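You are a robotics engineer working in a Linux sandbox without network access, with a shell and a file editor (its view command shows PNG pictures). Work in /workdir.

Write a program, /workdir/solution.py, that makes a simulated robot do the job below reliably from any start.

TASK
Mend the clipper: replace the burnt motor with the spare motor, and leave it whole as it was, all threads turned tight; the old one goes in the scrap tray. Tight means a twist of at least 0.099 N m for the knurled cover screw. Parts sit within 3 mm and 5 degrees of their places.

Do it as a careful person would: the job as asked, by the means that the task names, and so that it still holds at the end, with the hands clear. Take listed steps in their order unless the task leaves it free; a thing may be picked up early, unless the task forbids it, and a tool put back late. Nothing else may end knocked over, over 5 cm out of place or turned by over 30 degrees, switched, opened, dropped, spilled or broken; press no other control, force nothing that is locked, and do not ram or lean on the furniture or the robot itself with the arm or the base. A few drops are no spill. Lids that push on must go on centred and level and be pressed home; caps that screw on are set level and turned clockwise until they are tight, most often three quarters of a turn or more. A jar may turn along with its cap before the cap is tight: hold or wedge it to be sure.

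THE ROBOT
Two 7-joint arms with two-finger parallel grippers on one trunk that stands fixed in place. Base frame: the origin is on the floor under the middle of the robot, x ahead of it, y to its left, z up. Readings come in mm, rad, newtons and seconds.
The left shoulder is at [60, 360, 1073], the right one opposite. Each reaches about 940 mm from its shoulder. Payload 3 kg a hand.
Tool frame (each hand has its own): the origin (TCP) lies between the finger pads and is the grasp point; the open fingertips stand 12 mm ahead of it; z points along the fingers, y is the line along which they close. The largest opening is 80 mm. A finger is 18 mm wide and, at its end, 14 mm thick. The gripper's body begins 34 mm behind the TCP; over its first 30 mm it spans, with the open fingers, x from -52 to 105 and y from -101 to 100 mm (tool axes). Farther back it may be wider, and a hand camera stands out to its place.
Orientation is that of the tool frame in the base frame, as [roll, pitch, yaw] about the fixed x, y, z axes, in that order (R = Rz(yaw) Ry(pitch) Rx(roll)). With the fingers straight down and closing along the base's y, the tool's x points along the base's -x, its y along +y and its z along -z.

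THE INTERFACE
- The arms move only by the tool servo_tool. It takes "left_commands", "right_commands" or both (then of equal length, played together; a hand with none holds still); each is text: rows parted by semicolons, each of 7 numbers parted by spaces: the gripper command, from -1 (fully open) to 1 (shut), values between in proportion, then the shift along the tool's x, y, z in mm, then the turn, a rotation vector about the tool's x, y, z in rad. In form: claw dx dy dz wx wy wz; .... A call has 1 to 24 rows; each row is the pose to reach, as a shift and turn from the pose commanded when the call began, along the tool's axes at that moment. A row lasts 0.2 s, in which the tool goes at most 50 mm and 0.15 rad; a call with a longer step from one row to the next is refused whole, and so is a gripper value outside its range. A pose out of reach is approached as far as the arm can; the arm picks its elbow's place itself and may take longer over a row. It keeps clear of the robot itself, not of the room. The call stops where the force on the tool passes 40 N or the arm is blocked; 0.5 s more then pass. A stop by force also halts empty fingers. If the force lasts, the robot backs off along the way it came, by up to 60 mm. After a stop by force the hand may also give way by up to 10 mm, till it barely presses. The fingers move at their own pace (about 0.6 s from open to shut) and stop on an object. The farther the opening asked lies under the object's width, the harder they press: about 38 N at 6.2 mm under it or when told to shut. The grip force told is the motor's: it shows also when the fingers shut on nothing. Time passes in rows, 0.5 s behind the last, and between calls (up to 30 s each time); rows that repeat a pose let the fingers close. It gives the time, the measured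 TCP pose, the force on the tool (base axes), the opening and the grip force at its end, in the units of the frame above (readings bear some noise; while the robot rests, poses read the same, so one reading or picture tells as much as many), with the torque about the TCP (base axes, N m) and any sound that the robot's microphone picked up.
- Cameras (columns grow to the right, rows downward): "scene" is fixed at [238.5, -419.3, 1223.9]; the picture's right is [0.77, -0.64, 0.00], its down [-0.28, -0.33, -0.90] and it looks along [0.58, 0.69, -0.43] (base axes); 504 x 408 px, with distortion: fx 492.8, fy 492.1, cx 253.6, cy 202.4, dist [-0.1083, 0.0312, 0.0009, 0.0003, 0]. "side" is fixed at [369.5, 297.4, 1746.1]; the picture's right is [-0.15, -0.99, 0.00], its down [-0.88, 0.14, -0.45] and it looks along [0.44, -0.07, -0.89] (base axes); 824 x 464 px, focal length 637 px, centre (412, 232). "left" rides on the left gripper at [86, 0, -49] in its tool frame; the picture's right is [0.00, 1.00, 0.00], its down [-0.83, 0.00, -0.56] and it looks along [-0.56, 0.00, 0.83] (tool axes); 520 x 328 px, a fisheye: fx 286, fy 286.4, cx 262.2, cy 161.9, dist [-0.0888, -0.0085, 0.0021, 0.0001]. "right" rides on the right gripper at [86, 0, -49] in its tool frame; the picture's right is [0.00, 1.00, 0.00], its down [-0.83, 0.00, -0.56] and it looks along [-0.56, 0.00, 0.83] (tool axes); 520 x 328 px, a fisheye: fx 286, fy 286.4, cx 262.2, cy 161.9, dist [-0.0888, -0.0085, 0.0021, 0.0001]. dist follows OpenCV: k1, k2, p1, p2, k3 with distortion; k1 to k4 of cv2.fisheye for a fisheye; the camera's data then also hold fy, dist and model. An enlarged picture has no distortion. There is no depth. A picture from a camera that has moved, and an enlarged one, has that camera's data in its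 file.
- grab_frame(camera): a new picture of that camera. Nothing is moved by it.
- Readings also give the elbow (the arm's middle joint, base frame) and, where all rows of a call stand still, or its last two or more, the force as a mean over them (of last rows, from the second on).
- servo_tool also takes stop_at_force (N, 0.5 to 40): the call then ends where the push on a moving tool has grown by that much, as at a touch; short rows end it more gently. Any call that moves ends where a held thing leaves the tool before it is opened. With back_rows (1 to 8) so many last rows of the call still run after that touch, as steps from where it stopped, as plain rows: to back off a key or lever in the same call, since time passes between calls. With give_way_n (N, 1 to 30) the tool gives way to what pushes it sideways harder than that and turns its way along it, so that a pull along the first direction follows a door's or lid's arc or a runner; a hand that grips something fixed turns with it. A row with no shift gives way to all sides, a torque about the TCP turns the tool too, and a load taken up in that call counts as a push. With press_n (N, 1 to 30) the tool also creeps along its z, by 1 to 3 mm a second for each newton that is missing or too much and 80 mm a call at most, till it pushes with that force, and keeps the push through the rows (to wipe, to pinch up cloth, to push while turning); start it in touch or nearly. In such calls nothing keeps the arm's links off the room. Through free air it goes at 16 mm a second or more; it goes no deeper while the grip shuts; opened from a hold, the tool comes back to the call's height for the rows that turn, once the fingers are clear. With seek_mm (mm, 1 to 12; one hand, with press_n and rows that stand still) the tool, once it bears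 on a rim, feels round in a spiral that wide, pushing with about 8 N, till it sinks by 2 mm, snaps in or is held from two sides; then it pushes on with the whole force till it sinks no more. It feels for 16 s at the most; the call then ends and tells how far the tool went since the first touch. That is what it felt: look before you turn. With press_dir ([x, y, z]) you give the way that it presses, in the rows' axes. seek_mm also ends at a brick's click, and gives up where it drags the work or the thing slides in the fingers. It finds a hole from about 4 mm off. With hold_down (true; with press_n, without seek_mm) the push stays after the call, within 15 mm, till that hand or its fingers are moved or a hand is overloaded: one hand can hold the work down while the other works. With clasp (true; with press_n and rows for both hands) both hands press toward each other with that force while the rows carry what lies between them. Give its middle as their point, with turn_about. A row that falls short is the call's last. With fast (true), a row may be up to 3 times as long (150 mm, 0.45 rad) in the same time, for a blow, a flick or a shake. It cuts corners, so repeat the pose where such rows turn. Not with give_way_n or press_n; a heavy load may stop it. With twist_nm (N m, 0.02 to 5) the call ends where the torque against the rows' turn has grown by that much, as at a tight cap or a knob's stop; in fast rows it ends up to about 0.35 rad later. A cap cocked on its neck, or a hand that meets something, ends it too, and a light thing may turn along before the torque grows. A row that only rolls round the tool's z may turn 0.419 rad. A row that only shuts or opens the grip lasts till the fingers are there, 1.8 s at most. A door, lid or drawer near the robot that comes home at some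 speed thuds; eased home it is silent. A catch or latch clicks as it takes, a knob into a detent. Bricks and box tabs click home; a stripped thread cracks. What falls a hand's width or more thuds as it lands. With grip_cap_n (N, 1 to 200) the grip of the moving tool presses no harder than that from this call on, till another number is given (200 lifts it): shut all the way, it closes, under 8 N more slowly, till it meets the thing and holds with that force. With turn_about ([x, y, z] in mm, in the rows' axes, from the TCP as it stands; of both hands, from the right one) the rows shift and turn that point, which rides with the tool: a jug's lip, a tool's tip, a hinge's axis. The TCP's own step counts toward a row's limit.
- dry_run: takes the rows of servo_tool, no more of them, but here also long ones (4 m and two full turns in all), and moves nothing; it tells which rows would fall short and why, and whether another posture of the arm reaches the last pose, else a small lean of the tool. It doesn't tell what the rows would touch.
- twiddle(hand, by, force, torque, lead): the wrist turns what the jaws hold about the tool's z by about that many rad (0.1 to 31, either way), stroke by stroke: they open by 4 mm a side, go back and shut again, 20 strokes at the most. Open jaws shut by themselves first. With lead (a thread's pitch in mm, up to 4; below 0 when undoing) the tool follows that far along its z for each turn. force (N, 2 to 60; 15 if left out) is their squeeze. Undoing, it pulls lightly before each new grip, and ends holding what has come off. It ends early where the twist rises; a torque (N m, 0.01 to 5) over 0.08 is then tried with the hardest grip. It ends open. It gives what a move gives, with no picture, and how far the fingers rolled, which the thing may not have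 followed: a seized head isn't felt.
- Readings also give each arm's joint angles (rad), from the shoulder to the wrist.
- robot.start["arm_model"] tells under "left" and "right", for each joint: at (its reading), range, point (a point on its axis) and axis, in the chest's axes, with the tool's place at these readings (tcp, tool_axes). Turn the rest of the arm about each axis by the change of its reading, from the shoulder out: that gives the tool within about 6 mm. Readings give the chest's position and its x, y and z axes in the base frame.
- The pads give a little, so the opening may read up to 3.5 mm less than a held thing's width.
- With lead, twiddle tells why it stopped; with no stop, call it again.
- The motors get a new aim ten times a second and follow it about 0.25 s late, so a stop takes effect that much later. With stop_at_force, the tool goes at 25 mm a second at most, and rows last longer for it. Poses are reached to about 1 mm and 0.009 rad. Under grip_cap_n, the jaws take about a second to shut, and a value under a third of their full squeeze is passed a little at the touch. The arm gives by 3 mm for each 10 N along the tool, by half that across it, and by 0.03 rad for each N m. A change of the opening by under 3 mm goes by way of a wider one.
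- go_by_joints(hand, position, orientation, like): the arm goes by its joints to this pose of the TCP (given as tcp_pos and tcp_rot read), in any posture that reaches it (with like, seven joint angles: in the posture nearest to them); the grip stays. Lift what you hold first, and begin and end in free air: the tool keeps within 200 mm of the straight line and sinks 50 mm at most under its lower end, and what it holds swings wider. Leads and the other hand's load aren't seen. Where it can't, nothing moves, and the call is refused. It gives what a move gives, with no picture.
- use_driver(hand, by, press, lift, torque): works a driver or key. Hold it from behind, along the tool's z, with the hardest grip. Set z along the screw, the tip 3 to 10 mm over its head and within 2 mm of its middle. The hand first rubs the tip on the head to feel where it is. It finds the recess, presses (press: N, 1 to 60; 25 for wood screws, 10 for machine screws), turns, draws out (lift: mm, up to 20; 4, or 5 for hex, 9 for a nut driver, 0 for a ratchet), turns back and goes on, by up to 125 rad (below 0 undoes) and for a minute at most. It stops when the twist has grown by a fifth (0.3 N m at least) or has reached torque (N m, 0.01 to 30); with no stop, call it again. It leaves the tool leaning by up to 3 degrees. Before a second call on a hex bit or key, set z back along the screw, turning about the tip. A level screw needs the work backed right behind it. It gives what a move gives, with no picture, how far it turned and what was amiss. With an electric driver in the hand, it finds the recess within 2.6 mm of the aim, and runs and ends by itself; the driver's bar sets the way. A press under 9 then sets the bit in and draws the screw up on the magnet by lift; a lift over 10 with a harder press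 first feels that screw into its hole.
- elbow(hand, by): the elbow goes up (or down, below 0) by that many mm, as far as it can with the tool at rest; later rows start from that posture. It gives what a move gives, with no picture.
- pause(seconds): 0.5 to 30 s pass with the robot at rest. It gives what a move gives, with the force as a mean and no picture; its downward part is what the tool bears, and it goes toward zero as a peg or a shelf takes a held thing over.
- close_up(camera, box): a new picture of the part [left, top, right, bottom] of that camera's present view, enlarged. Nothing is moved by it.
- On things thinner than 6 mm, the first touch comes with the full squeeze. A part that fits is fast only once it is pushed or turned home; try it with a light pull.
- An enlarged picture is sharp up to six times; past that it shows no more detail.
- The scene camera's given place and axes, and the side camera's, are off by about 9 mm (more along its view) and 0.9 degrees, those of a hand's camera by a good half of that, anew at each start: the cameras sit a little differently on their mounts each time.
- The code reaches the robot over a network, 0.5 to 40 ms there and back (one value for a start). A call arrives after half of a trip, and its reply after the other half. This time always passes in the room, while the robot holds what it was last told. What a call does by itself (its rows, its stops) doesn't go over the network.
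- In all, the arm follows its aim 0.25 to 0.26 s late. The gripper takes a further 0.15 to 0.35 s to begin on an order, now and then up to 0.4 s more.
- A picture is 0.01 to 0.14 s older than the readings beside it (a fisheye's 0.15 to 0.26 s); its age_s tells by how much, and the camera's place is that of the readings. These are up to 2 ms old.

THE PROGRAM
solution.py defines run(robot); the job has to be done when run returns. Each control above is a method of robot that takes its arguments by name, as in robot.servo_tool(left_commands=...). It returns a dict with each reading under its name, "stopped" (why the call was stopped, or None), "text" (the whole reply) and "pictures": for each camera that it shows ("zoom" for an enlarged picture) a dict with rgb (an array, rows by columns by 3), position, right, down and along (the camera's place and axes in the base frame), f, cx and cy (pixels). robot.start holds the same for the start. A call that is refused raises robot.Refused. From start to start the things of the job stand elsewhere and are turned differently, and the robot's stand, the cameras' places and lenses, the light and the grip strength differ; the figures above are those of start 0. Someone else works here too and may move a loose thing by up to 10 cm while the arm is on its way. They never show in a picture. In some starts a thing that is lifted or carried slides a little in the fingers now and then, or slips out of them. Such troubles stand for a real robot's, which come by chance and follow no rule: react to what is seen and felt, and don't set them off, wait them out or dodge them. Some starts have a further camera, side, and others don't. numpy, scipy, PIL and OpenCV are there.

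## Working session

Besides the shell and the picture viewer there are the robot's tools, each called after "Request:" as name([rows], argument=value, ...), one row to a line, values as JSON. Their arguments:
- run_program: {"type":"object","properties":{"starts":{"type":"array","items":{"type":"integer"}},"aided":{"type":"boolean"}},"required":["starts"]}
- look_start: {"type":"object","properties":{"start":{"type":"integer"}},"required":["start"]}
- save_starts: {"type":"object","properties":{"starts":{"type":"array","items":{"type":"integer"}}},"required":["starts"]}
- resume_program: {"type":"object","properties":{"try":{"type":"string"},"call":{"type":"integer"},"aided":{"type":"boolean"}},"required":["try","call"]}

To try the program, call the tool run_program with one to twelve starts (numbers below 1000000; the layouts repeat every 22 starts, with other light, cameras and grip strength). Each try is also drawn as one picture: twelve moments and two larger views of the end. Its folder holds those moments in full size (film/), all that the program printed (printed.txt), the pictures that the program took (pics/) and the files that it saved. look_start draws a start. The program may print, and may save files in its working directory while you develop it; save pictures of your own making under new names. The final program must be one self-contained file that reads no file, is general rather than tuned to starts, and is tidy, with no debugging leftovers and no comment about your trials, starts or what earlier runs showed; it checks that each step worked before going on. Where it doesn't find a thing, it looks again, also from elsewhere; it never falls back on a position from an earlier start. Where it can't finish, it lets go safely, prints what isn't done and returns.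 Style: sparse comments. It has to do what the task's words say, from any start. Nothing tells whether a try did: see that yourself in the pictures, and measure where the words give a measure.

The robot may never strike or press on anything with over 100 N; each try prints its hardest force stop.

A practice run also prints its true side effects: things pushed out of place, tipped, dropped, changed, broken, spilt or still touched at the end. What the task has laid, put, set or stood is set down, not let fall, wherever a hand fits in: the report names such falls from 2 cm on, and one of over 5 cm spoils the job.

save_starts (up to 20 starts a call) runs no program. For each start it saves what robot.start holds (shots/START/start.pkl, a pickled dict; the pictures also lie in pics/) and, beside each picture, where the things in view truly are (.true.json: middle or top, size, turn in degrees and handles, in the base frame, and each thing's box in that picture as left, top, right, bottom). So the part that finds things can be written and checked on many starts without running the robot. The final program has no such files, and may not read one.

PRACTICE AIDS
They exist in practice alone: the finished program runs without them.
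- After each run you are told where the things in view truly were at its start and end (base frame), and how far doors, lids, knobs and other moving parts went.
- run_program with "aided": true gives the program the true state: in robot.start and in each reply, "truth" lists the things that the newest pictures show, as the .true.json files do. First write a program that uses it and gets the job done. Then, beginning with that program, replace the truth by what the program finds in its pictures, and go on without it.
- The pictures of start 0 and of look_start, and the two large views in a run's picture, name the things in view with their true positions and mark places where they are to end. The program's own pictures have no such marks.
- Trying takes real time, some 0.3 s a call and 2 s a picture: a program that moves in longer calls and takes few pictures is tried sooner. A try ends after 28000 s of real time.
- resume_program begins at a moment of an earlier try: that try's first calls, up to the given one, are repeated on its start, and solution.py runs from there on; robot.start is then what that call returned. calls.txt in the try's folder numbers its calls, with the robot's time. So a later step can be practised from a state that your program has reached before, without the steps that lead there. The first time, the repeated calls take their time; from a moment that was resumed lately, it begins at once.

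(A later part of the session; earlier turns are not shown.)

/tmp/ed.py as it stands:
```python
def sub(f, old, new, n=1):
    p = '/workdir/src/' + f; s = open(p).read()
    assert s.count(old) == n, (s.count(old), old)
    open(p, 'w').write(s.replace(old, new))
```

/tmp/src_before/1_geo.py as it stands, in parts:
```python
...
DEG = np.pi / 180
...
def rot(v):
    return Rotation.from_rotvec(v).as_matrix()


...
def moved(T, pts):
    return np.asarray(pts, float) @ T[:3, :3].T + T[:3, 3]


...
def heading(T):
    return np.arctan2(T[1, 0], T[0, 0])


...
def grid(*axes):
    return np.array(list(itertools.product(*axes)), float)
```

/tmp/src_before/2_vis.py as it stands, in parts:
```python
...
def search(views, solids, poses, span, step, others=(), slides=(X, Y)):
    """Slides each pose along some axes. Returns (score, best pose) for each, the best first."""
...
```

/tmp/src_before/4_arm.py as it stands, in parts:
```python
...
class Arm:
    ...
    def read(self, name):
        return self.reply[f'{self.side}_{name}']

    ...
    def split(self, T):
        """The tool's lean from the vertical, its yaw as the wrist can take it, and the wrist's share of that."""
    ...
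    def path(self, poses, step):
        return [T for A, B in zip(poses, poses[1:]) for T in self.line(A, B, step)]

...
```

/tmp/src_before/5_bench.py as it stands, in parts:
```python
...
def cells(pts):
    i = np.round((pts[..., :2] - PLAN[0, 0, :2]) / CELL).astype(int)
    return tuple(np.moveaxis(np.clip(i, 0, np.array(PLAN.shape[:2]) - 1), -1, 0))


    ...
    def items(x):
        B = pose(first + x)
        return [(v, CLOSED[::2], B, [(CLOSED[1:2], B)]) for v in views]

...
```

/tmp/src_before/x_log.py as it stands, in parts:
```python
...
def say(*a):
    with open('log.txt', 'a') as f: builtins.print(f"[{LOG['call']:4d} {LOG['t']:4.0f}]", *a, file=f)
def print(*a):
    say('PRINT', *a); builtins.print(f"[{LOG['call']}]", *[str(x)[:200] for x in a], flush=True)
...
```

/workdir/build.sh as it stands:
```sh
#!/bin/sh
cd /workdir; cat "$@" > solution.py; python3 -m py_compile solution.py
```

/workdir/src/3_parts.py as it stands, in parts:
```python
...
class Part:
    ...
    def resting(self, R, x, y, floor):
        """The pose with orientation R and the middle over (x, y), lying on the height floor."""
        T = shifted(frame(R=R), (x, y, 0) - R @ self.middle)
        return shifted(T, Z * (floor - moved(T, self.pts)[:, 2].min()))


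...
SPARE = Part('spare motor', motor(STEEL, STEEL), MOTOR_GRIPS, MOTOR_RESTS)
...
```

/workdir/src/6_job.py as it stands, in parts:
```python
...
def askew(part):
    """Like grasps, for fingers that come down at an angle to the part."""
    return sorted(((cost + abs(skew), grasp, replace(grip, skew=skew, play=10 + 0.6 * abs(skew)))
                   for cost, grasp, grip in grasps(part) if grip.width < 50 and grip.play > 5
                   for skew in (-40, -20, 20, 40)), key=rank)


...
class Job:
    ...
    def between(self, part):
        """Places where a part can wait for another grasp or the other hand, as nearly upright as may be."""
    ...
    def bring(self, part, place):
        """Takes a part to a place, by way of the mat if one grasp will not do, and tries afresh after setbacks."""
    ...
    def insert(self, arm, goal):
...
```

```bash
cd /workdir; for s in 0 1 2 3 5 6 7; do echo "== $s"; grep -A14 SKEW runs/043_start$s/log.txt | grep -E "SKEW|holds|PRINT|see" | sed 's/  */ /g; s/([0-9.]*s) pic.*//; s/true \[[^]]*\]/true/' | awk '/SKEW/{n=0; printf "\n"} n<4{sub(/^\[[^]]*\]/,""); gsub(/ at \[[^]]*\]/,""); gsub(/tilt [^ ]*/,""); gsub(/see (recheck|identify) [a-z ]+/,""); printf "%s |", $0; n++}' | cut -c1-200; echo; done; ./lg 043 2 150 160 220 | grep '!'
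```

```text
== 0

 SKEW spare motor 20 27 22.0 89.21989955341907 | 0.67 yaw 55.7  true 55.0   | holds w 25.9 grip 37.9 | 0.73 yaw -60.5  true -60.0   |
 SKEW yoke 20 26 22.0 72.14875393051192 | 0.87 yaw -29.8  true -30.0   | holds w 27.7 grip 38.2 | 0.87 yaw -109.9  true -110.0   |
 SKEW clamp 20 35 22.0 71.76875204058008 | 0.86 yaw -90.1  true -90.0   | holds w 36.3 grip 37.7 | 0.87 yaw -109.6  true -110.0   |
 SKEW cover 20 46 22.0 73.56154605762066 | 0.75 yaw -89.8  true -90.0   | holds w 45.8 grip 37.7 | 0.78 yaw -92.1  true -92.0   |

== 1

 SKEW spare motor -40 27 34.0 44.621846042303815 | 0.82 yaw -44.4  true -44.0   | 0.80 yaw -44.5  true -45.0   | PRINT spare motor: the fingers did not close on it as they should |
 SKEW yoke -40 12 34.0 80.78918139563427 | 0.88 yaw -48.8  true -48.0   | holds w 11.5 grip 44.8 | 0.93 yaw -89.6  true -90.0   |
 SKEW clamp -40 35 34.0 44.882255705928614 | 0.82 yaw -89.9  true -90.0   | holds w 34.4 grip 44.2 | 0.35 yaw -76.8  true -49.0   |
 SKEW cover -40 46 34.0 51.48635922545922 | 0.69 yaw -90.3  true -90.0   | holds w 45.2 grip 45.0 | 0.77 yaw -91.7  true -92.0   |

== 2

 SKEW spare motor 40 27 34.0 57.69206079476147 | 0.70 yaw 38.9  true 39.0   | 0.72 yaw 39.3  true 39.0   | PRINT spare motor: the fingers did not close on it as they should |
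 SKEW yoke 40 26 34.0 41.14839759002694 | 0.89 yaw -89.9  true -90.0   | holds w 26.6 grip 41.8 | 0.40 yaw -107.7  true -130.0   |
 SKEW clamp 40 35 34.0 41.20748313002922 | 0.81 yaw -89.8  true -90.0   | holds w 34.4 grip 40.8 | 0.32 yaw -92.1  true -130.0   |
 SKEW cover 40 46 34.0 41.09859291436227 | 0.72 yaw -89.3  true -90.0   | holds w 44.7 grip 41.3 | see check_grasp cover 0.66 yaw -89.9  true -90.0   |

== 3

 SKEW spare motor -20 27 22.0 81.54823866708172 | 0.74 yaw 162.6  true 162.0   | holds w 25.4 grip 42.9 | 0.73 yaw -91.2  true -92.0   |
 SKEW yoke -20 26 22.0 72.9802243100311 | 0.87 yaw -60.4  true -61.0   | holds w 27.3 grip 42.8 | 0.88 yaw -69.8  true -70.0   |
 SKEW clamp -20 35 22.0 72.57499997209824 | 0.85 yaw -90.0  true -90.0   | holds w 36.6 grip 43.0 | 0.87 yaw -70.5  true -71.0   |
 SKEW cover -20 46 22.0 74.08365109674573 | 0.70 yaw -90.2  true -90.0   | holds w 45.0 grip 42.9 | 0.74 yaw -89.6  true -90.0   |

== 5

 SKEW spare motor -40 27 34.0 91.56872055857474 | 0.79 yaw 120.2  true 121.0   | 0.73 yaw 120.3  true 120.0   | PRINT spare motor: the fingers did not close on it as they should |
 SKEW yoke -40 26 34.0 43.610633681042245 | 0.91 yaw -89.8  true -90.0   | holds w 26.3 grip 48.0 | 0.33 yaw -80.8  true -48.0   |
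 SKEW clamp -40 35 34.0 43.39246020725862 | 0.80 yaw -90.2  true -90.0   | holds w 34.3 grip 48.0 | 0.83 yaw 178.9  true -1.0   |
 SKEW cover -40 46 34.0 53.950291459073085 | 0.65 yaw -90.5  true -90.0   | holds w 45.1 grip 47.8 | 0.80 yaw -90.6  true -91.0   |

== 6

 SKEW spare motor 40 27 34.0 110.2980250503768 | 0.71 yaw -60.9  true -61.0   | 0.81 yaw -60.9  true -61.0   | PRINT spare motor: the fingers did not close on it as they should |
 SKEW yoke 40 26 34.0 92.94548707113688 | 0.87 yaw -30.7  true -30.0   | holds w 26.7 grip 37.8 | 0.88 yaw 2.6  true -177.0   |
 SKEW clamp 40 35 34.0 91.39641423948838 | 0.80 yaw -90.4  true -90.0   | 0.05 yaw 0.2  true 62.0   | 0.51 yaw 68.1  true 62.0   |
 SKEW cover 40 46 34.0 92.72967922824442 | 0.69 yaw -89.6  true -90.0   | holds w 45.1 grip 37.7 | 0.75 yaw -90.4  true -90.0   |

== 7

 SKEW spare motor -20 27 22.0 27.943528804920373 | 0.81 yaw 66.5  true 66.0   | holds w 25.6 grip 51.9 | 0.83 yaw -89.9  true -90.0   |
 SKEW yoke -20 26 22.0 60.370261775239754 | 0.86 yaw -29.8  true -29.0   | holds w 27.4 grip 52.0 | 0.88 yaw -69.4  true -69.0   |
 SKEW clamp -20 35 22.0 24.537640949639886 | 0.87 yaw -89.3  true -90.0   | holds w 36.3 grip 51.4 | 0.85 yaw -70.7  true -71.0   |
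 SKEW cover -20 46 22.0 37.90048041711745 | 0.71 yaw -89.7  true -90.0   | holds w 45.2 grip 51.7 | 0.79 yaw -88.5  true -89.0   |
```

```bash
cd /workdir && grep -h heard runs/043_start6/log.txt | cut -c1-60,150-260; ./lg 043 2 140 166 150 | grep '!'; python3 - <<'EOF'
import sys; sys.path.insert(0,'/tmp')
from ed import sub
sub('6_job.py', "for skew in (-40, -20, 20, 40)), key=rank)", "for skew in (-20, -10, 10, 20)), key=rank)")
EOF
(timeout 570 ./py /tmp/t62.py "spare motor" 45 7 868 890 > /tmp/mc_a.txt 2>&1 &); timeout 570 ./py /tmp/t62.py "spare motor" 50 5 860 905 > /tmp/mc_b.txt 2>&1; sleep 20; cat /tmp/mc_a.txt /tmp/mc_b.txt | sed 's/ gap [0-9]*//' | awk '{for(i=1;i<=NF;i++) if($i=="reach") print $(i+1), $0}' | sort -n | cut -d' ' -f2- | grep -E "STUCK|s>|shove" | cut -c1-110; wc -l /tmp/mc_[ab].txt
```

```text
[ 187  317]    ! left [791.  155.6 785.8] w 34.2  | heard po
[ 475  843]    ! left [790.1 153.6 778. ] w 34.0 stopped in ose now li | heard snap 
[148 290] ! left [589.4 307.5 781.1] w 0.1 the held thing left the tool; the commanded pose is now the measured one 
[149 291] ! left [589.2 307.5 781.] w 35.8 the force on the tool passed its limit at 40 N (the readings are from after the 
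L14 [871. -42.] yaw -126 reach 871: rYs>0 lY>0 DONE 8s
L5 [886.  67.] yaw 113 reach 876: STUCK 15s
L6 [870.  16.] yaw -48 reach 880: lYs>0 lY>0 DONE 13s
L8 [ 908. -123.] yaw -127 reach 880: rYs>0 lY>0 DONE 9s
L8 [ 912. -139.] yaw -136 reach 881: rYs>0 lY>0 DONE 12s
L8 [903. -97.] yaw -118 reach 883: shover[ 13. -48.] STUCK 31s
L14 [889. -49.] yaw -132 reach 885: rYs>0 lY>0 DONE 13s
L15 [900.  79.] yaw -74 reach 886: STUCK 8s
L19 [881. -28.] yaw 60 reach 886: shover[ 20. -35.] STUCK 31s
L5 [888.  43.] yaw 130 reach 886: lYs>0 lY>0 DONE 16s
L8 [ 909. -105.] yaw -124 reach 886: shover[ 15. -26.] STUCK 19s
L8 [ 917. -127.] yaw -140 reach 888: rYs>0 lY>0 DONE 17s
L8 [898. -69.] yaw -131 reach 888: rYs>0 lY>0 DONE 15s
L15 [892.  45.] yaw -72 reach 889: shovel[10. 17.] STUCK 25s
L15 [907.  88.] yaw -78 reach 889: STUCK 14s
L14 [880. -13.] yaw -118 reach 890: shover[-5. 19.] lX>0 lY>0 DONE 16s
L19 [897. -58.] yaw 74 reach 890: shover[ 10. -17.] STUCK 29s
L8 [883. -20.] yaw -116 reach 890: shover[-5. 19.] shover[-0. 20.] lX>0 lY>0 DONE 40s
L8 [903. -75.] yaw -130 reach 890: rYs>0 lY>0 DONE 9s
L18 [902. -70.] yaw 78 reach 891: shover[ 10. -17.] STUCK 14s
L12 [894. -43.] yaw -52 reach 893: STUCK 13s
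L5 [884.  16.] yaw 124 reach 893: lYs>0 lY>0 DONE 14s
L15 [886.  16.] yaw -78 reach 894: STUCK 14s
L19 [890. -24.] yaw 71 reach 895: STUCK 13s
L5 [891. -28.] yaw 125 reach 895: STUCK 11s
L5 [881.  -0.] yaw 108 reach 897: STUCK 13s
L18 [900. -42.] yaw 89 reach 898: STUCK 13s
L19 [908.  60.] yaw 79 reach 899: STUCK 12s
L19 [895.  24.] yaw 61 reach 901: STUCK 10s
L8 [ 924. -105.] yaw -138 reach 901: STUCK 7s
L8 [912. -55.] yaw -137 reach 905: STUCK 13s
  45 /tmp/mc_a.txt
  50 /tmp/mc_b.txt
  95 total
```

```bash
cd /workdir && cat > src/x_far.py <<'EOF'


_next, _fit = Job.next_carry, Job.fit_inside
START = int(os.getcwd().split('start')[-1]) if 'start' in os.getcwd() else 0
FORCE = []
def far(self, part):
    rng, out, room = np.random.default_rng(START), [], self.bench.room(part)
    for y, yaw, R in grid(range(-10, 131, 20), range(0, 360, 15), (872, 878, 884)):
        T = part.resting(rot(Z * yaw * DEG), 60 + np.sqrt(R ** 2 - (360 - y) ** 2), y, self.bench.z)
        if room[cells(moved(T, part.skin))].min() > 15: out.append((rng.uniform(0, 60) + 3 * (884 - R), T))
    return sorted(out, key=rank)
def fit_inside(self):
    if not FORCE:
        FORCE.append(START % 2)
        try: self.bring(SPARE, self.far)
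        except Stuck as e: print('harness:', e)
        print('harness: spare at', moved(self.bench.poses[SPARE], SPARE.middle).round(), round(heading(self.bench.poses[SPARE]) / DEG))
        FORCE.append(1)
    _fit(self)
def next_carry(self, part, place, detour):
    if len(FORCE) == 2 and part is SPARE and not self.holder:
        FORCE.append(0)
        plan, cost = self.plan(part, self.between(part), self.arms, lambda p: [g for g in askew(p) if abs(g[2].skew) == 20])
        if plan:
            say('SKEW', part.name, plan[2].skew, plan[2].width, plan[2].play, cost); return self.between, plan
    return _next(self, part, place, detour)
Job.next_carry, Job.far, Job.fit_inside = next_carry, far, fit_inside
EOF
./build.sh src/[0-9]_*.py src/x_log.py src/x_far.py
```

```text
(no output)
```

Request:
run_program(starts=[4,8,9,14,15,18], aided=true)

```text
start 4: the program ran to its end; ended at 910 s after 506 calls; force stops 0; side effects: none; picture: runs/044_start4/film.png
truly, at the start (base frame, mm): spare motor middle [782.0, 45.0, 752.0], turned 5.0 degrees; clipper cover middle [690.0, 120.0, 778.0], turned -90.0 degrees; knurled cover screw middle [690.0, 134.0, 790.0], turned -90.0 degrees; scrap tray top [644.0, -102.0, 746.0], turned -26.0 degrees; scrap tray middle [644.0, -102.0, 753.0], turned -26.0 degrees; hair clipper body middle [690.0, 105.0, 768.0], turned -90.0 degrees; leaflet middle [839.0, 402.0, 875.0], turned -89.0 degrees
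truly, at the end (base frame, mm): spare motor middle [690.0, 95.0, 764.0], turned -89.0 degrees; drive yoke middle [690.0, 71.0, 766.0], turned -89.0 degrees; clipper cover middle [690.0, 119.0, 778.0], turned -90.0 degrees; motor clamp middle [690.0, 104.0, 770.0], turned -90.0 degrees; knurled cover screw middle [690.0, 133.0, 790.0], turned 72.0 degrees; burnt motor middle [644.0, -103.0, 756.0], turned -85.0 degrees; scrap tray top [644.0, -102.0, 746.0], turned -26.0 degrees; leaflet middle [839.0, 402.0, 875.0], turned -89.0 degrees
[264] harness: spare at [865.  10. 752.] -45
[394] cover: it was not where it had been
[506] The clipper is mended.

start 8: the program ran to its end; ended at 930 s after 581 calls; force stops 0; side effects: none; picture: runs/044_start8/film.png
truly, at the start (base frame, mm): spare motor middle [847.0, -69.0, 752.0], turned -131.0 degrees; clipper cover middle [790.0, 120.0, 778.0], turned -90.0 degrees; knurled cover screw middle [790.0, 134.0, 790.0], turned -90.0 degrees; scrap tray top [707.0, -67.0, 746.0], turned -85.0 degrees; scrap tray middle [707.0, -67.0, 753.0], turned -85.0 degrees; hair clipper body middle [790.0, 105.0, 768.0], turned -90.0 degrees
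truly, at the end (base frame, mm): spare motor middle [791.0, 94.0, 764.0], turned -90.0 degrees; clipper cover middle [790.0, 118.0, 778.0], turned -90.0 degrees; knurled cover screw middle [790.0, 132.0, 790.0], turned 19.0 degrees; burnt motor middle [708.0, -66.0, 756.0], turned -115.0 degrees; scrap tray top [707.0, -67.0, 746.0], turned -85.0 degrees
[318] harness: spare at [865.   9. 752.] -121
[581] The clipper is mended.

start 9: the program ran to its end; ended at 1004 s after 546 calls; force stops 0; side effects: none; picture: runs/044_start9/film.png
truly, at the start (base frame, mm): spare motor middle [661.0, 41.0, 752.0], turned -111.0 degrees; clipper cover middle [790.0, 120.0, 778.0], turned -90.0 degrees; knurled cover screw middle [790.0, 134.0, 790.0], turned -90.0 degrees; scrap tray top [750.0, -225.0, 746.0], turned -90.0 degrees; scrap tray middle [750.0, -225.0, 753.0], turned -90.0 degrees; hair clipper body middle [790.0, 105.0, 768.0], turned -90.0 degrees; leaflet middle [933.0, 446.0, 875.0], turned -92.0 degrees
truly, at the end (base frame, mm): spare motor middle [791.0, 95.0, 764.0], turned -89.0 degrees; clipper cover middle [790.0, 118.0, 778.0], turned -90.0 degrees; knurled cover screw middle [790.0, 133.0, 790.0], turned -23.0 degrees; burnt motor middle [749.0, -224.0, 756.0], turned -135.0 degrees; scrap tray top [750.0, -225.0, 746.0], turned -90.0 degrees
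[290] harness: spare at [900.  90. 752.] -105
[434] cover: it was not where it had been
[546] The clipper is mended.

start 14: the program ran to its end; ended at 975 s after 546 calls; force stops 0; side effects: none; picture: runs/044_start14/film.png
truly, at the start (base frame, mm): spare motor middle [790.0, -56.0, 752.0], turned -118.0 degrees; clipper cover middle [690.0, 120.0, 778.0], turned -90.0 degrees; knurled cover screw middle [690.0, 134.0, 790.0], turned -90.0 degrees; scrap tray top [650.0, -225.0, 746.0], turned -90.0 degrees; scrap tray middle [650.0, -225.0, 753.0], turned -90.0 degrees; hair clipper body middle [690.0, 105.0, 768.0], turned -90.0 degrees; leaflet middle [811.0, 446.0, 875.0], turned -89.0 degrees; insulating tape middle [870.0, -420.0, 749.0], turned -90.0 degrees
truly, at the end (base frame, mm): spare motor middle [690.0, 95.0, 764.0], turned -89.0 degrees; drive yoke middle [690.0, 71.0, 766.0], turned -89.0 degrees; clipper cover middle [690.0, 119.0, 778.0], turned -90.0 degrees; motor clamp middle [690.0, 104.0, 770.0], turned -90.0 degrees; knurled cover screw middle [690.0, 133.0, 790.0], turned -26.0 degrees; burnt motor middle [649.0, -220.0, 759.0], turned 98.0 degrees; scrap tray top [650.0, -225.0, 746.0], turned -90.0 degrees; scrap tray middle [650.0, -225.0, 753.0], turned -90.0 degrees; leaflet middle [811.0, 446.0, 875.0], turned -89.0 degrees
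[238] burnt motor: it slipped from the fingers
[269] burnt motor: it is not seen upright in its place
[301] harness: spare at [866.  11. 752.] -45
[343] spare motor: it slipped from the fingers
[362] spare motor: it slipped from the fingers
[546] The clipper is mended.

start 15: the program ran to its end; ended at 818 s after 479 calls; force stops 0; side effects: none; picture: runs/044_start15/film.png
truly, at the start (base frame, mm): spare motor middle [830.0, 25.0, 752.0], turned -84.0 degrees; clipper cover middle [740.0, 120.0, 778.0], turned -90.0 degrees; knurled cover screw middle [740.0, 134.0, 790.0], turned -90.0 degrees; scrap tray top [743.0, -120.0, 746.0], turned -117.0 degrees; scrap tray middle [743.0, -120.0, 753.0], turned -117.0 degrees
truly, at the end (base frame, mm): spare motor middle [740.0, 94.0, 764.0], turned -89.0 degrees; clipper cover middle [740.0, 118.0, 778.0], turned -90.0 degrees; knurled cover screw middle [740.0, 132.0, 790.0], turned -24.0 degrees; burnt motor middle [743.0, -121.0, 756.0], turned -58.0 degrees; scrap tray top [743.0, -120.0, 746.0], turned -117.0 degrees
[253] harness: spare at [890.  50. 752.] -93
[479] The clipper is mended.

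start 18: the program ran to its end; ended at 827 s after 493 calls; force stops 0; side effects: none; picture: runs/044_start18/film.png
truly, at the start (base frame, mm): spare motor middle [821.0, -38.0, 752.0], turned 90.0 degrees; clipper cover middle [740.0, 120.0, 778.0], turned -90.0 degrees; knurled cover screw middle [740.0, 134.0, 790.0], turned -90.0 degrees; scrap tray top [676.0, -124.0, 746.0], turned 177.0 degrees; scrap tray middle [676.0, -124.0, 753.0], turned 177.0 degrees; insulating tape middle [920.0, -420.0, 749.0], turned -90.0 degrees; hair clipper body middle [740.0, 105.0, 768.0], turned -90.0 degrees
truly, at the end (base frame, mm): spare motor middle [741.0, 94.0, 764.0], turned -89.0 degrees; clipper cover middle [740.0, 118.0, 778.0], turned -90.0 degrees; knurled cover screw middle [740.0, 132.0, 790.0], turned -8.0 degrees; burnt motor middle [676.0, -123.0, 756.0], turned -78.0 degrees; scrap tray top [676.0, -124.0, 746.0], turned 177.0 degrees
[264] harness: spare at [880.  32. 752.] -119
[493] The clipper is mended.
```

```bash
cd /workdir; for s in 4 8 9 14 15 18; do grep -A8 SKEW runs/044_start$s/log.txt | grep -E "SKEW|holds|PRINT|see" | sed 's/  */ /g; s/([0-9.]*s) pic.*//; s/true \[[^]]*\]/true/' | awk -v s=$s 'BEGIN{printf "%s:", s} n<4{sub(/^\[[^]]*\]/,""); gsub(/ at \[[^]]*\]/,""); gsub(/tilt [^ ]*/,""); gsub(/see (recheck|identify) [a-z ]+/,""); printf "%s |", $0; n++}' | cut -c1-200; echo; done; ./lg 044 14 220 272 170 | grep -v "label\|   j"
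```

```text
4: SKEW spare motor 20 27 22.0 67.72224362423735 | 0.82 yaw -44.3  true -45.0   | holds w 25.6 grip 39.8 | 0.86 yaw -91.3  true -91.0   |

8: SKEW spare motor -20 27 22.0 145.63586390710526 | 0.65 yaw -120.5  true -121.0   | holds w 25.5 grip 41.1 | 0.57 yaw -176.3  true -176.0   |

9:

14: SKEW spare motor 20 27 22.0 65.90734609306253 | 0.84 yaw -44.6  true -45.0   | holds w 25.8 grip 43.6 | 0.84 yaw -90.3  true -90.0   |

15:

18:

[220 372] put burnt motor tray tcp [644.1 -204.97 768.7]
[221 374] ! left [679. 44.4 824.1] w 0.0 the held thing left the tool; the commanded pose is now the measured one 
[222 376] hunt burnt motor
[231 390] see identify burnt motor 0.29 at [710.05 114.2 752.02] yaw -32.4 tilt 0.0 true [691.0, 115.0, 772.0] -37.0 tilt 90 pic 231
[231 390] spots [700.66 114.98 770.02] [727.66 114.98 749.02] true [691.0, 115.0, 772.0] -37.0 tilt 90 [228, 231]
[238 409] see identify burnt motor 0.33 at [696.57 119.32 770.02] yaw -55.8 tilt 90.0 true [691.0, 115.0, 772.0] -37.0 tilt 90 pic 238
[238 409] see tumbled burnt motor 0.81 at [691.1 114.84 772.19] yaw -37.1 tilt 92.9 true [691.0, 115.0, 772.0] -37.0 tilt 90 pic 238
[238 409] PRINT burnt motor: it slipped from the fingers
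[238 409] plan burnt motor 70: left grasp [9. 8.46 6.92] lean 20 yaw -170 goal [641.36 -234.91 763.2] 98 spare 21 hand 19
[238 409] plan burnt motor 96: left grasp [9. 6.89 15.79] lean 39 yaw -89 goal [599.35 -6.93 744.47] -180 spare 59 hand 22
[238 409] pick left burnt motor
[241 443] see recheck burnt motor 0.80 at [691.25 114.84 772.19] yaw -37.4 tilt 92.9 true [691.0, 115.0, 772.0] -37.0 tilt 90 pic 241
[248 451] holds w 55.2 grip 44.9 at [693.9 115.7 780.5]
[251 455] load 0.43
[252 456] put burnt motor tray tcp [647.54 -223.66 769.39]
[256 466] see recheck scrap tray 0.66 at [650.07 -224.88 753.02] yaw 89.9 tilt 0.0 true [650.0, -225.0, 753.0] -90.0 tilt 0 pic 256
[258 470] ! left [645.6 -222.9 769.6] w 55.2 touch 
[262 474] hunt burnt motor
[269 486] see identify burnt motor 0.71 at [649.36 -219.86 759.52] yaw 97.3 tilt 90.0 true [649.0, -220.0, 759.0] 98.0 tilt 98 pic 269
[269 486] PRINT burnt motor: it is not seen upright in its place
[269 486] plan spare motor 73: left grasp [9. -5.79 16.89] lean 40 yaw -195 goal [890.19 58.69 742.02] -105 spare 4 hand 19
[269 486] plan spare motor 21: right grasp [0. 0. 17.] lean 10 yaw 90 goal [590.01 4. 742.02] -90 spare 166 hand 23
[269 486] pick right spare motor
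```

```bash
cd /workdir && ./build.sh src/[0-9]_*.py src/x_log.py; cp solution.py old/solution_045.py; cp -r src old/src_ctx9b
```

```text
(no output)
```

Request:
run_program(starts=[170,171,172,173,176,177,178,179,180,181,182,183])

```text
start 170: the program ran to its end; ended at 720 s after 416 calls; force stops 0; side effects: none; picture: runs/045_start170/film.png
truly, at the start (base frame, mm): spare motor middle [693.0, 62.0, 752.0], turned -6.0 degrees; clipper cover middle [590.0, 120.0, 778.0], turned -90.0 degrees; knurled cover screw middle [590.0, 134.0, 790.0], turned -90.0 degrees; scrap tray top [550.0, -225.0, 746.0], turned -90.0 degrees; scrap tray middle [550.0, -225.0, 753.0], turned -90.0 degrees; leaflet middle [739.0, 420.0, 875.0], turned -90.0 degrees; hair clipper body middle [590.0, 105.0, 768.0], turned -90.0 degrees; insulating tape middle [770.0, -420.0, 749.0], turned -90.0 degrees
truly, at the end (base frame, mm): spare motor middle [590.0, 95.0, 764.0], turned -90.0 degrees; drive yoke middle [591.0, 71.0, 766.0], turned -90.0 degrees; clipper cover middle [590.0, 119.0, 778.0], turned -90.0 degrees; motor clamp middle [590.0, 104.0, 770.0], turned -90.0 degrees; knurled cover screw middle [590.0, 133.0, 790.0], turned -41.0 degrees; burnt motor middle [549.0, -225.0, 756.0], turned -91.0 degrees; scrap tray top [550.0, -225.0, 746.0], turned -90.0 degrees; leaflet middle [739.0, 420.0, 875.0], turned -90.0 degrees; scrap tray middle [550.0, -225.0, 753.0], turned -90.0 degrees; insulating tape middle [770.0, -420.0, 749.0], turned -90.0 degrees
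[218] burnt motor: it slipped from the fingers
[416] The clipper is mended.

start 171: the program ran to its end; ended at 837 s after 517 calls; force stops 1, the hardest at 40 N; side effects: none; picture: runs/045_start171/film.png
truly, at the start (base frame, mm): spare motor middle [730.0, 33.0, 752.0], turned 174.0 degrees; clipper cover middle [840.0, 220.0, 778.0], turned -90.0 degrees; knurled cover screw middle [840.0, 234.0, 790.0], turned -90.0 degrees; scrap tray top [854.0, -3.0, 746.0], turned -162.0 degrees; scrap tray middle [854.0, -3.0, 753.0], turned -162.0 degrees
truly, at the end (base frame, mm): spare motor middle [841.0, 194.0, 764.0], turned -90.0 degrees; drive yoke middle [841.0, 171.0, 766.0], turned -90.0 degrees; clipper cover middle [841.0, 219.0, 778.0], turned -90.0 degrees; motor clamp middle [840.0, 204.0, 770.0], turned -91.0 degrees; knurled cover screw middle [840.0, 233.0, 790.0], turned -1.0 degrees; burnt motor middle [839.0, -7.0, 756.0], turned -27.0 degrees; scrap tray top [854.0, -3.0, 746.0], turned -162.0 degrees
[234] burnt motor: it slipped from the fingers
[256] burnt motor: it slipped from the fingers
[517] The clipper is mended.

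start 172: the program ran to its end; ended at 748 s after 465 calls; force stops 0; side effects: none; picture: runs/045_start172/film.png
truly, at the start (base frame, mm): spare motor middle [821.0, -38.0, 752.0], turned 90.0 degrees; clipper cover middle [740.0, 120.0, 778.0], turned -90.0 degrees; knurled cover screw middle [740.0, 134.0, 790.0], turned -90.0 degrees; scrap tray top [676.0, -124.0, 746.0], turned 177.0 degrees; scrap tray middle [676.0, -124.0, 753.0], turned 177.0 degrees; hair clipper body middle [740.0, 105.0, 768.0], turned -90.0 degrees
truly, at the end (base frame, mm): spare motor middle [741.0, 95.0, 764.0], turned -90.0 degrees; clipper cover middle [740.0, 118.0, 778.0], turned -90.0 degrees; knurled cover screw middle [740.0, 133.0, 790.0], turned -24.0 degrees; burnt motor middle [677.0, -124.0, 756.0], turned -79.0 degrees; scrap tray top [676.0, -124.0, 746.0], turned 177.0 degrees
[465] The clipper is mended.

start 173: the program ran to its end; ended at 750 s after 437 calls; force stops 0; side effects: none; picture: runs/045_start173/film.png
truly, at the start (base frame, mm): spare motor middle [847.0, 9.0, 752.0], turned 68.0 degrees; clipper cover middle [790.0, 170.0, 778.0], turned -90.0 degrees; knurled cover screw middle [790.0, 184.0, 790.0], turned -90.0 degrees; scrap tray top [750.0, -175.0, 746.0], turned -90.0 degrees; scrap tray middle [750.0, -175.0, 753.0], turned -90.0 degrees
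truly, at the end (base frame, mm): spare motor middle [791.0, 144.0, 764.0], turned -89.0 degrees; clipper cover middle [790.0, 168.0, 778.0], turned -90.0 degrees; knurled cover screw middle [790.0, 182.0, 790.0], turned -23.0 degrees; burnt motor middle [749.0, -177.0, 756.0], turned -105.0 degrees; scrap tray top [750.0, -175.0, 746.0], turned -90.0 degrees
[437] The clipper is mended.

start 176: the program ran to its end; ended at 800 s after 459 calls; force stops 0; side effects: none; picture: runs/045_start176/film.png
truly, at the start (base frame, mm): spare motor middle [762.0, -89.0, 752.0], turned 55.0 degrees; clipper cover middle [790.0, 220.0, 778.0], turned -90.0 degrees; knurled cover screw middle [790.0, 234.0, 790.0], turned -90.0 degrees; scrap tray top [876.0, 8.0, 746.0], turned 37.0 degrees; hair clipper body middle [790.0, 205.0, 768.0], turned -90.0 degrees
truly, at the end (base frame, mm): spare motor middle [791.0, 195.0, 764.0], turned -89.0 degrees; clipper cover middle [790.0, 219.0, 778.0], turned -90.0 degrees; knurled cover screw middle [790.0, 233.0, 790.0], turned -11.0 degrees; burnt motor middle [876.0, 7.0, 756.0], turned -38.0 degrees; scrap tray top [876.0, 8.0, 746.0], turned 37.0 degrees
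[459] The clipper is mended.

start 177: the program ran to its end; ended at 770 s after 480 calls; force stops 0; side effects: none; picture: runs/045_start177/film.png
truly, at the start (base frame, mm): spare motor middle [702.0, -48.0, 752.0], turned -44.0 degrees; clipper cover middle [790.0, 170.0, 778.0], turned -90.0 degrees; knurled cover screw middle [790.0, 184.0, 790.0], turned -90.0 degrees; scrap tray top [750.0, -175.0, 746.0], turned -90.0 degrees; scrap tray middle [750.0, -175.0, 753.0], turned -90.0 degrees; hair clipper body middle [790.0, 155.0, 768.0], turned -90.0 degrees; leaflet middle [919.0, 495.0, 875.0], turned -84.0 degrees
truly, at the end (base frame, mm): spare motor middle [791.0, 144.0, 764.0], turned -89.0 degrees; clipper cover middle [790.0, 168.0, 778.0], turned -90.0 degrees; knurled cover screw middle [790.0, 182.0, 790.0], turned -6.0 degrees; burnt motor middle [749.0, -176.0, 756.0], turned -105.0 degrees; scrap tray top [750.0, -175.0, 746.0], turned -90.0 degrees
[480] The clipper is mended.

start 178: the program ran to its end; ended at 778 s after 474 calls; force stops 0; side effects: none; picture: runs/045_start178/film.png
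truly, at the start (base frame, mm): spare motor middle [754.0, -106.0, 752.0], turned 39.0 degrees; clipper cover middle [690.0, 120.0, 778.0], turned -90.0 degrees; knurled cover screw middle [690.0, 134.0, 790.0], turned -90.0 degrees; scrap tray top [637.0, -168.0, 746.0], turned 34.0 degrees; scrap tray middle [637.0, -168.0, 753.0], turned 34.0 degrees; hair clipper body middle [690.0, 105.0, 768.0], turned -90.0 degrees; leaflet middle [821.0, 452.0, 875.0], turned -91.0 degrees; insulating tape middle [870.0, -420.0, 749.0], turned -90.0 degrees
truly, at the end (base frame, mm): spare motor middle [691.0, 94.0, 764.0], turned -89.0 degrees; clipper cover middle [690.0, 119.0, 778.0], turned -90.0 degrees; knurled cover screw middle [690.0, 133.0, 790.0], turned -7.0 degrees; burnt motor middle [638.0, -168.0, 756.0], turned -86.0 degrees; scrap tray top [637.0, -168.0, 746.0], turned 33.0 degrees; leaflet middle [821.0, 452.0, 875.0], turned -91.0 degrees; scrap tray middle [637.0, -168.0, 753.0], turned 33.0 degrees
[474] The clipper is mended.

start 179: the program ran to its end; ended at 810 s after 471 calls; force stops 0; side effects: none; picture: runs/045_start179/film.png
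truly, at the start (base frame, mm): spare motor middle [770.0, -101.0, 752.0], turned 162.0 degrees; clipper cover middle [740.0, 70.0, 778.0], turned -90.0 degrees; knurled cover screw middle [740.0, 84.0, 790.0], turned -90.0 degrees; scrap tray top [787.0, -212.0, 746.0], turned -173.0 degrees; hair clipper body middle [740.0, 55.0, 768.0], turned -90.0 degrees; scrap tray middle [787.0, -212.0, 753.0], turned -173.0 degrees; leaflet middle [884.0, 420.0, 875.0], turned -88.0 degrees
truly, at the end (base frame, mm): spare motor middle [741.0, 45.0, 764.0], turned -89.0 degrees; clipper cover middle [740.0, 69.0, 778.0], turned -90.0 degrees; knurled cover screw middle [740.0, 83.0, 790.0], turned -18.0 degrees; burnt motor middle [786.0, -212.0, 756.0], turned -128.0 degrees; scrap tray top [787.0, -212.0, 746.0], turned -173.0 degrees
[471] The clipper is mended.

start 180: the program ran to its end; ended at 715 s after 443 calls; force stops 0; side effects: none; picture: runs/045_start180/film.png
truly, at the start (base frame, mm): spare motor middle [782.0, 45.0, 752.0], turned 5.0 degrees; clipper cover middle [690.0, 120.0, 778.0], turned -90.0 degrees; knurled cover screw middle [690.0, 134.0, 790.0], turned -90.0 degrees; scrap tray top [644.0, -102.0, 746.0], turned -26.0 degrees; scrap tray middle [644.0, -102.0, 753.0], turned -26.0 degrees; hair clipper body middle [690.0, 105.0, 768.0], turned -90.0 degrees; leaflet middle [839.0, 402.0, 875.0], turned -89.0 degrees; insulating tape middle [870.0, -420.0, 749.0], turned -90.0 degrees
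truly, at the end (base frame, mm): spare motor middle [690.0, 94.0, 764.0], turned -90.0 degrees; clipper cover middle [690.0, 118.0, 778.0], turned -90.0 degrees; knurled cover screw middle [690.0, 133.0, 790.0], turned 56.0 degrees; burnt motor middle [645.0, -103.0, 756.0], turned -86.0 degrees; scrap tray top [644.0, -102.0, 746.0], turned -26.0 degrees; leaflet middle [839.0, 402.0, 875.0], turned -89.0 degrees
[443] The clipper is mended.

start 181: the program ran to its end; ended at 746 s after 455 calls; force stops 0; side effects: none; picture: runs/045_start181/film.png
truly, at the start (base frame, mm): spare motor middle [805.0, 10.0, 752.0], turned 121.0 degrees; clipper cover middle [690.0, 120.0, 778.0], turned -90.0 degrees; knurled cover screw middle [690.0, 134.0, 790.0], turned -90.0 degrees; scrap tray top [602.0, -99.0, 746.0], turned -173.0 degrees; scrap tray middle [602.0, -99.0, 753.0], turned -173.0 degrees; hair clipper body middle [690.0, 105.0, 768.0], turned -90.0 degrees; leaflet middle [846.0, 458.0, 875.0], turned -90.0 degrees
truly, at the end (base frame, mm): spare motor middle [690.0, 95.0, 764.0], turned -89.0 degrees; clipper cover middle [690.0, 119.0, 778.0], turned -90.0 degrees; knurled cover screw middle [690.0, 133.0, 790.0], turned -6.0 degrees; burnt motor middle [601.0, -98.0, 756.0], turned -83.0 degrees; scrap tray top [602.0, -99.0, 746.0], turned -173.0 degrees
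[455] The clipper is mended.

start 182: the program ran to its end; ended at 779 s after 453 calls; force stops 0; side effects: none; picture: runs/045_start182/film.png
truly, at the start (base frame, mm): spare motor middle [836.0, -51.0, 752.0], turned -61.0 degrees; clipper cover middle [790.0, 170.0, 778.0], turned -90.0 degrees; knurled cover screw middle [790.0, 184.0, 790.0], turned -90.0 degrees; scrap tray top [750.0, -175.0, 746.0], turned -90.0 degrees; scrap tray middle [750.0, -175.0, 753.0], turned -90.0 degrees; hair clipper body middle [790.0, 155.0, 768.0], turned -90.0 degrees
truly, at the end (base frame, mm): spare motor middle [791.0, 144.0, 764.0], turned -90.0 degrees; clipper cover middle [790.0, 168.0, 778.0], turned -90.0 degrees; knurled cover screw middle [790.0, 182.0, 790.0], turned -11.0 degrees; burnt motor middle [749.0, -176.0, 756.0], turned -105.0 degrees; scrap tray top [750.0, -175.0, 746.0], turned -90.0 degrees
[453] The clipper is mended.

start 183: the program ran to its end; ended at 748 s after 415 calls; force stops 0; side effects: none; picture: runs/045_start183/film.png
truly, at the start (base frame, mm): spare motor middle [671.0, 52.0, 752.0], turned 66.0 degrees; clipper cover middle [790.0, 120.0, 778.0], turned -90.0 degrees; knurled cover screw middle [790.0, 134.0, 790.0], turned -90.0 degrees; scrap tray top [750.0, -225.0, 746.0], turned -90.0 degrees; scrap tray middle [750.0, -225.0, 753.0], turned -90.0 degrees; leaflet middle [908.0, 471.0, 875.0], turned -82.0 degrees; hair clipper body middle [790.0, 105.0, 768.0], turned -90.0 degrees
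truly, at the end (base frame, mm): spare motor middle [791.0, 94.0, 764.0], turned -90.0 degrees; clipper cover middle [790.0, 119.0, 778.0], turned -90.0 degrees; knurled cover screw middle [790.0, 133.0, 790.0], turned -10.0 degrees; burnt motor middle [748.0, -225.0, 756.0], turned -136.0 degrees; scrap tray top [750.0, -225.0, 746.0], turned -90.0 degrees
[415] The clipper is mended.
```

```bash
cd /workdir; ./lg 045 171 212 285 160 | grep -v "label\|   j"; echo; ./lg 045 170 204 235 150 | grep -v "label\|   j"
```

```text
[212 358] see recheck burnt motor 0.80 at [841.35 194.92 763.88] yaw -90.5 tilt 0.0 pic 212
[219 365] ! left [838.9 203.4 778.2] w 37.2 touch 
[220 366] holds w 24.7 grip 49.0 at [838.9 203.3 778.8]
[221 368] ! left [838.3 202.9 786.8] w 0.0 the held thing left the tool; the commanded pose is now the measured one 
[223 370] load -0.35
[225 373] hunt burnt motor
[234 386] see identify burnt motor 0.82 at [842.52 195.38 763.88] yaw -90.1 tilt 0.0 pic 234
[234 386] PRINT burnt motor: it slipped from the fingers
[234 386] plan burnt motor 59: left grasp [0. 0. 23.] lean 20 yaw -27 goal [832.27 -3.03 745.88] -27 spare 0 hand 16
[234 386] plan burnt motor 27: left grasp [0. -1.58 22.9] lean 7 yaw -90 goal [740.05 -56. 741.88] -90 spare 18 hand 40
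[234 386] pick left burnt motor
[237 398] see recheck burnt motor 0.79 at [842.68 195.24 763.88] yaw -90.2 tilt 0.0 pic 237
[241 404] ! left [839.6 202.5 778.] w 36.9 touch 
[242 405] holds w 24.6 grip 48.9 at [839.6 202.5 778.8]
[243 406] ! left [839.7 203.5 787.] w 0.2 the force on the tool passed its limit at 40 N (the readings are from after the 
[245 409] load -4.25
[247 412] hunt burnt motor
[256 425] see identify burnt motor 0.81 at [841.42 194.89 763.88] yaw -90.0 tilt 0.0 pic 256
[256 425] PRINT burnt motor: it slipped from the fingers
[256 425] plan burnt motor 58: left grasp [0. 0. 23.] lean 20 yaw -27 goal [832.27 -3.03 745.88] -27 spare 0 hand 16
[256 425] plan burnt motor 27: left grasp [0. -1.58 22.9] lean 7 yaw -90 goal [740.05 -56. 741.88] -90 spare 18 hand 40
[256 425] pick left burnt motor
[259 436] see recheck burnt motor 0.79 at [841.27 194.85 763.88] yaw -90.0 tilt 0.0 pic 259
[269 446] holds w 25.5 grip 48.7 at [839.7 202.9 778.]
[272 450] load 0.54
[273 451] put burnt motor between tcp [738.31 -56.94 765.98]
[276 459] ! left [739.2 -56.8 765.9] w 25.3 touch 
[280 463] see recheck burnt motor 0.82 at [740.91 -65.11 751.88] yaw -90.3 tilt 0.0 pic 280
[280 463] plan burnt motor 48: left grasp [0. 0. 22.] lean 20 yaw -27 goal [832.27 -3.03 745.88] -27 spare 0 hand 15
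[280 463] pick left burnt motor
[283 469] see recheck burnt motor 0.85 at [740.96 -65.6 751.88] yaw -90.5 tilt 0.0 pic 283

[204 352] holds w 25.3 grip 44.2 at [589.1 105.3 775.4]
[207 356] load 0.53
[209 359] hunt burnt motor
[218 372] see identify burnt motor 0.82 at [588.72 96.63 763.87] yaw -89.7 tilt 0.0 pic 218
[218 372] PRINT burnt motor: it slipped from the fingers
[218 372] plan burnt motor 11: left grasp [0. 0. 21.] lean 0 yaw -90 goal [549.77 -215.99 745.87] -90 spare 39 hand 37
[218 372] pick left burnt motor
[221 381] see recheck burnt motor 0.78 at [588.83 96.46 763.87] yaw -89.7 tilt 0.0 pic 221
[224 385] ! left [588.2 105.4 775.4] w 36.5 touch 
[225 386] holds w 25.4 grip 44.6 at [588.3 105.5 775.5]
[228 390] load 0.64
[229 392] put burnt motor tray tcp [549.77 -215.95 767.5]
[232 397] see recheck scrap tray 0.55 at [549.66 -224.79 752.87] yaw 89.8 tilt 0.0 pic 232
[234 401] ! left [548.5 -216.4 767.5] w 25.4 touch 
```

```bash
cd /workdir && cat > /tmp/t63.py <<'EOF'
import re, glob, collections
import numpy as np
rows=[]
for f in sorted(glob.glob('/workdir/runs/03[35]_start*/log.txt')+glob.glob('/workdir/runs/04[0-5]_start*/log.txt')):
    L=open(f).read().split('\n'); cur=None; zc=None; part=None
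    for l in L:
        m=re.search(r'\] pick (\w+) (.*)', l)
        if m: part=m[2]; cur=None
        m=re.search(r'see recheck ([a-z ]+?) 0\.\d+ at \[([^\]]*)\] yaw \S+ tilt (\S+)', l)
        if m and m[1]==part and cur is None: zc=float(m[2].split()[2]); tl=float(m[3])
        m=re.search(r'holds w (\S+) grip (\S+) at \[([^\]]*)\]', l)
        if m and part:
            cur=dict(f=f.split('/')[3], part=part, w=float(m[1]), dz=float(m[3].split()[2])-zc, seat=zc>760, slip=False, tilt=tl); rows.append(cur)
        if 'slipped' in l and cur: cur['slip']=True; cur=None
        if 'tighten' in l or 'unscrew' in l: part=None
for part in ('burnt motor','spare motor','yoke','cover','clamp'):
    R=[r for r in rows if r['part']==part and r['tilt']<1]
    print(part, len(R), sum(r['slip'] for r in R))
    c=collections.defaultdict(lambda:[0,0])
    for r in R: k=int(np.floor(r['dz'])); c[k][0]+=1; c[k][1]+=r['slip']
    print('   dz:', ' '.join(f'{k}:{v[1]}/{v[0]}' for k,v in sorted(c.items())))
print([(r['f'],round(r['dz'],1),r['w'],r['slip']) for r in rows if 'motor' in r['part'] and r['dz']>13.2 and r['tilt']<1])
EOF
python3 /tmp/t63.py
```

```text
burnt motor 131 7
   dz: 4:0/12 5:0/18 6:0/3 7:0/3 10:1/3 11:3/69 12:1/11 13:0/8 14:2/4
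spare motor 158 8
   dz: 4:0/10 5:0/14 6:0/9 7:1/10 8:6/44 9:1/34 10:0/20 11:0/6 12:0/8 13:0/3
yoke 189 8
   dz: 1:0/3 2:0/1 5:0/1 6:1/2 9:1/31 10:4/112 11:2/37 12:0/2
cover 180 3
   dz: 1:0/33 2:2/127 3:1/19 4:0/1
clamp 177 1
   dz: 3:0/2 7:0/13 8:0/123 9:1/37 16:0/1 17:0/1
[('033_start83', 13.6, 25.4, False), ('035_start110', 13.7, 24.6, False), ('035_start125', 13.3, 25.2, False), ('035_start125', 13.5, 25.5, False), ('035_start127', 14.2, 25.5, False), ('041_start144', 13.6, 25.3, False), ('041_start147', 13.5, 25.1, False), ('041_start149', 13.4, 25.4, False), ('042_start169', 13.4, 25.3, False), ('044_start15', 13.7, 25.2, False), ('044_start15', 13.2, 25.6, False), ('045_start171', 14.9, 24.7, True), ('045_start171', 14.9, 24.6, True), ('045_start171', 14.1, 25.5, False)]
```

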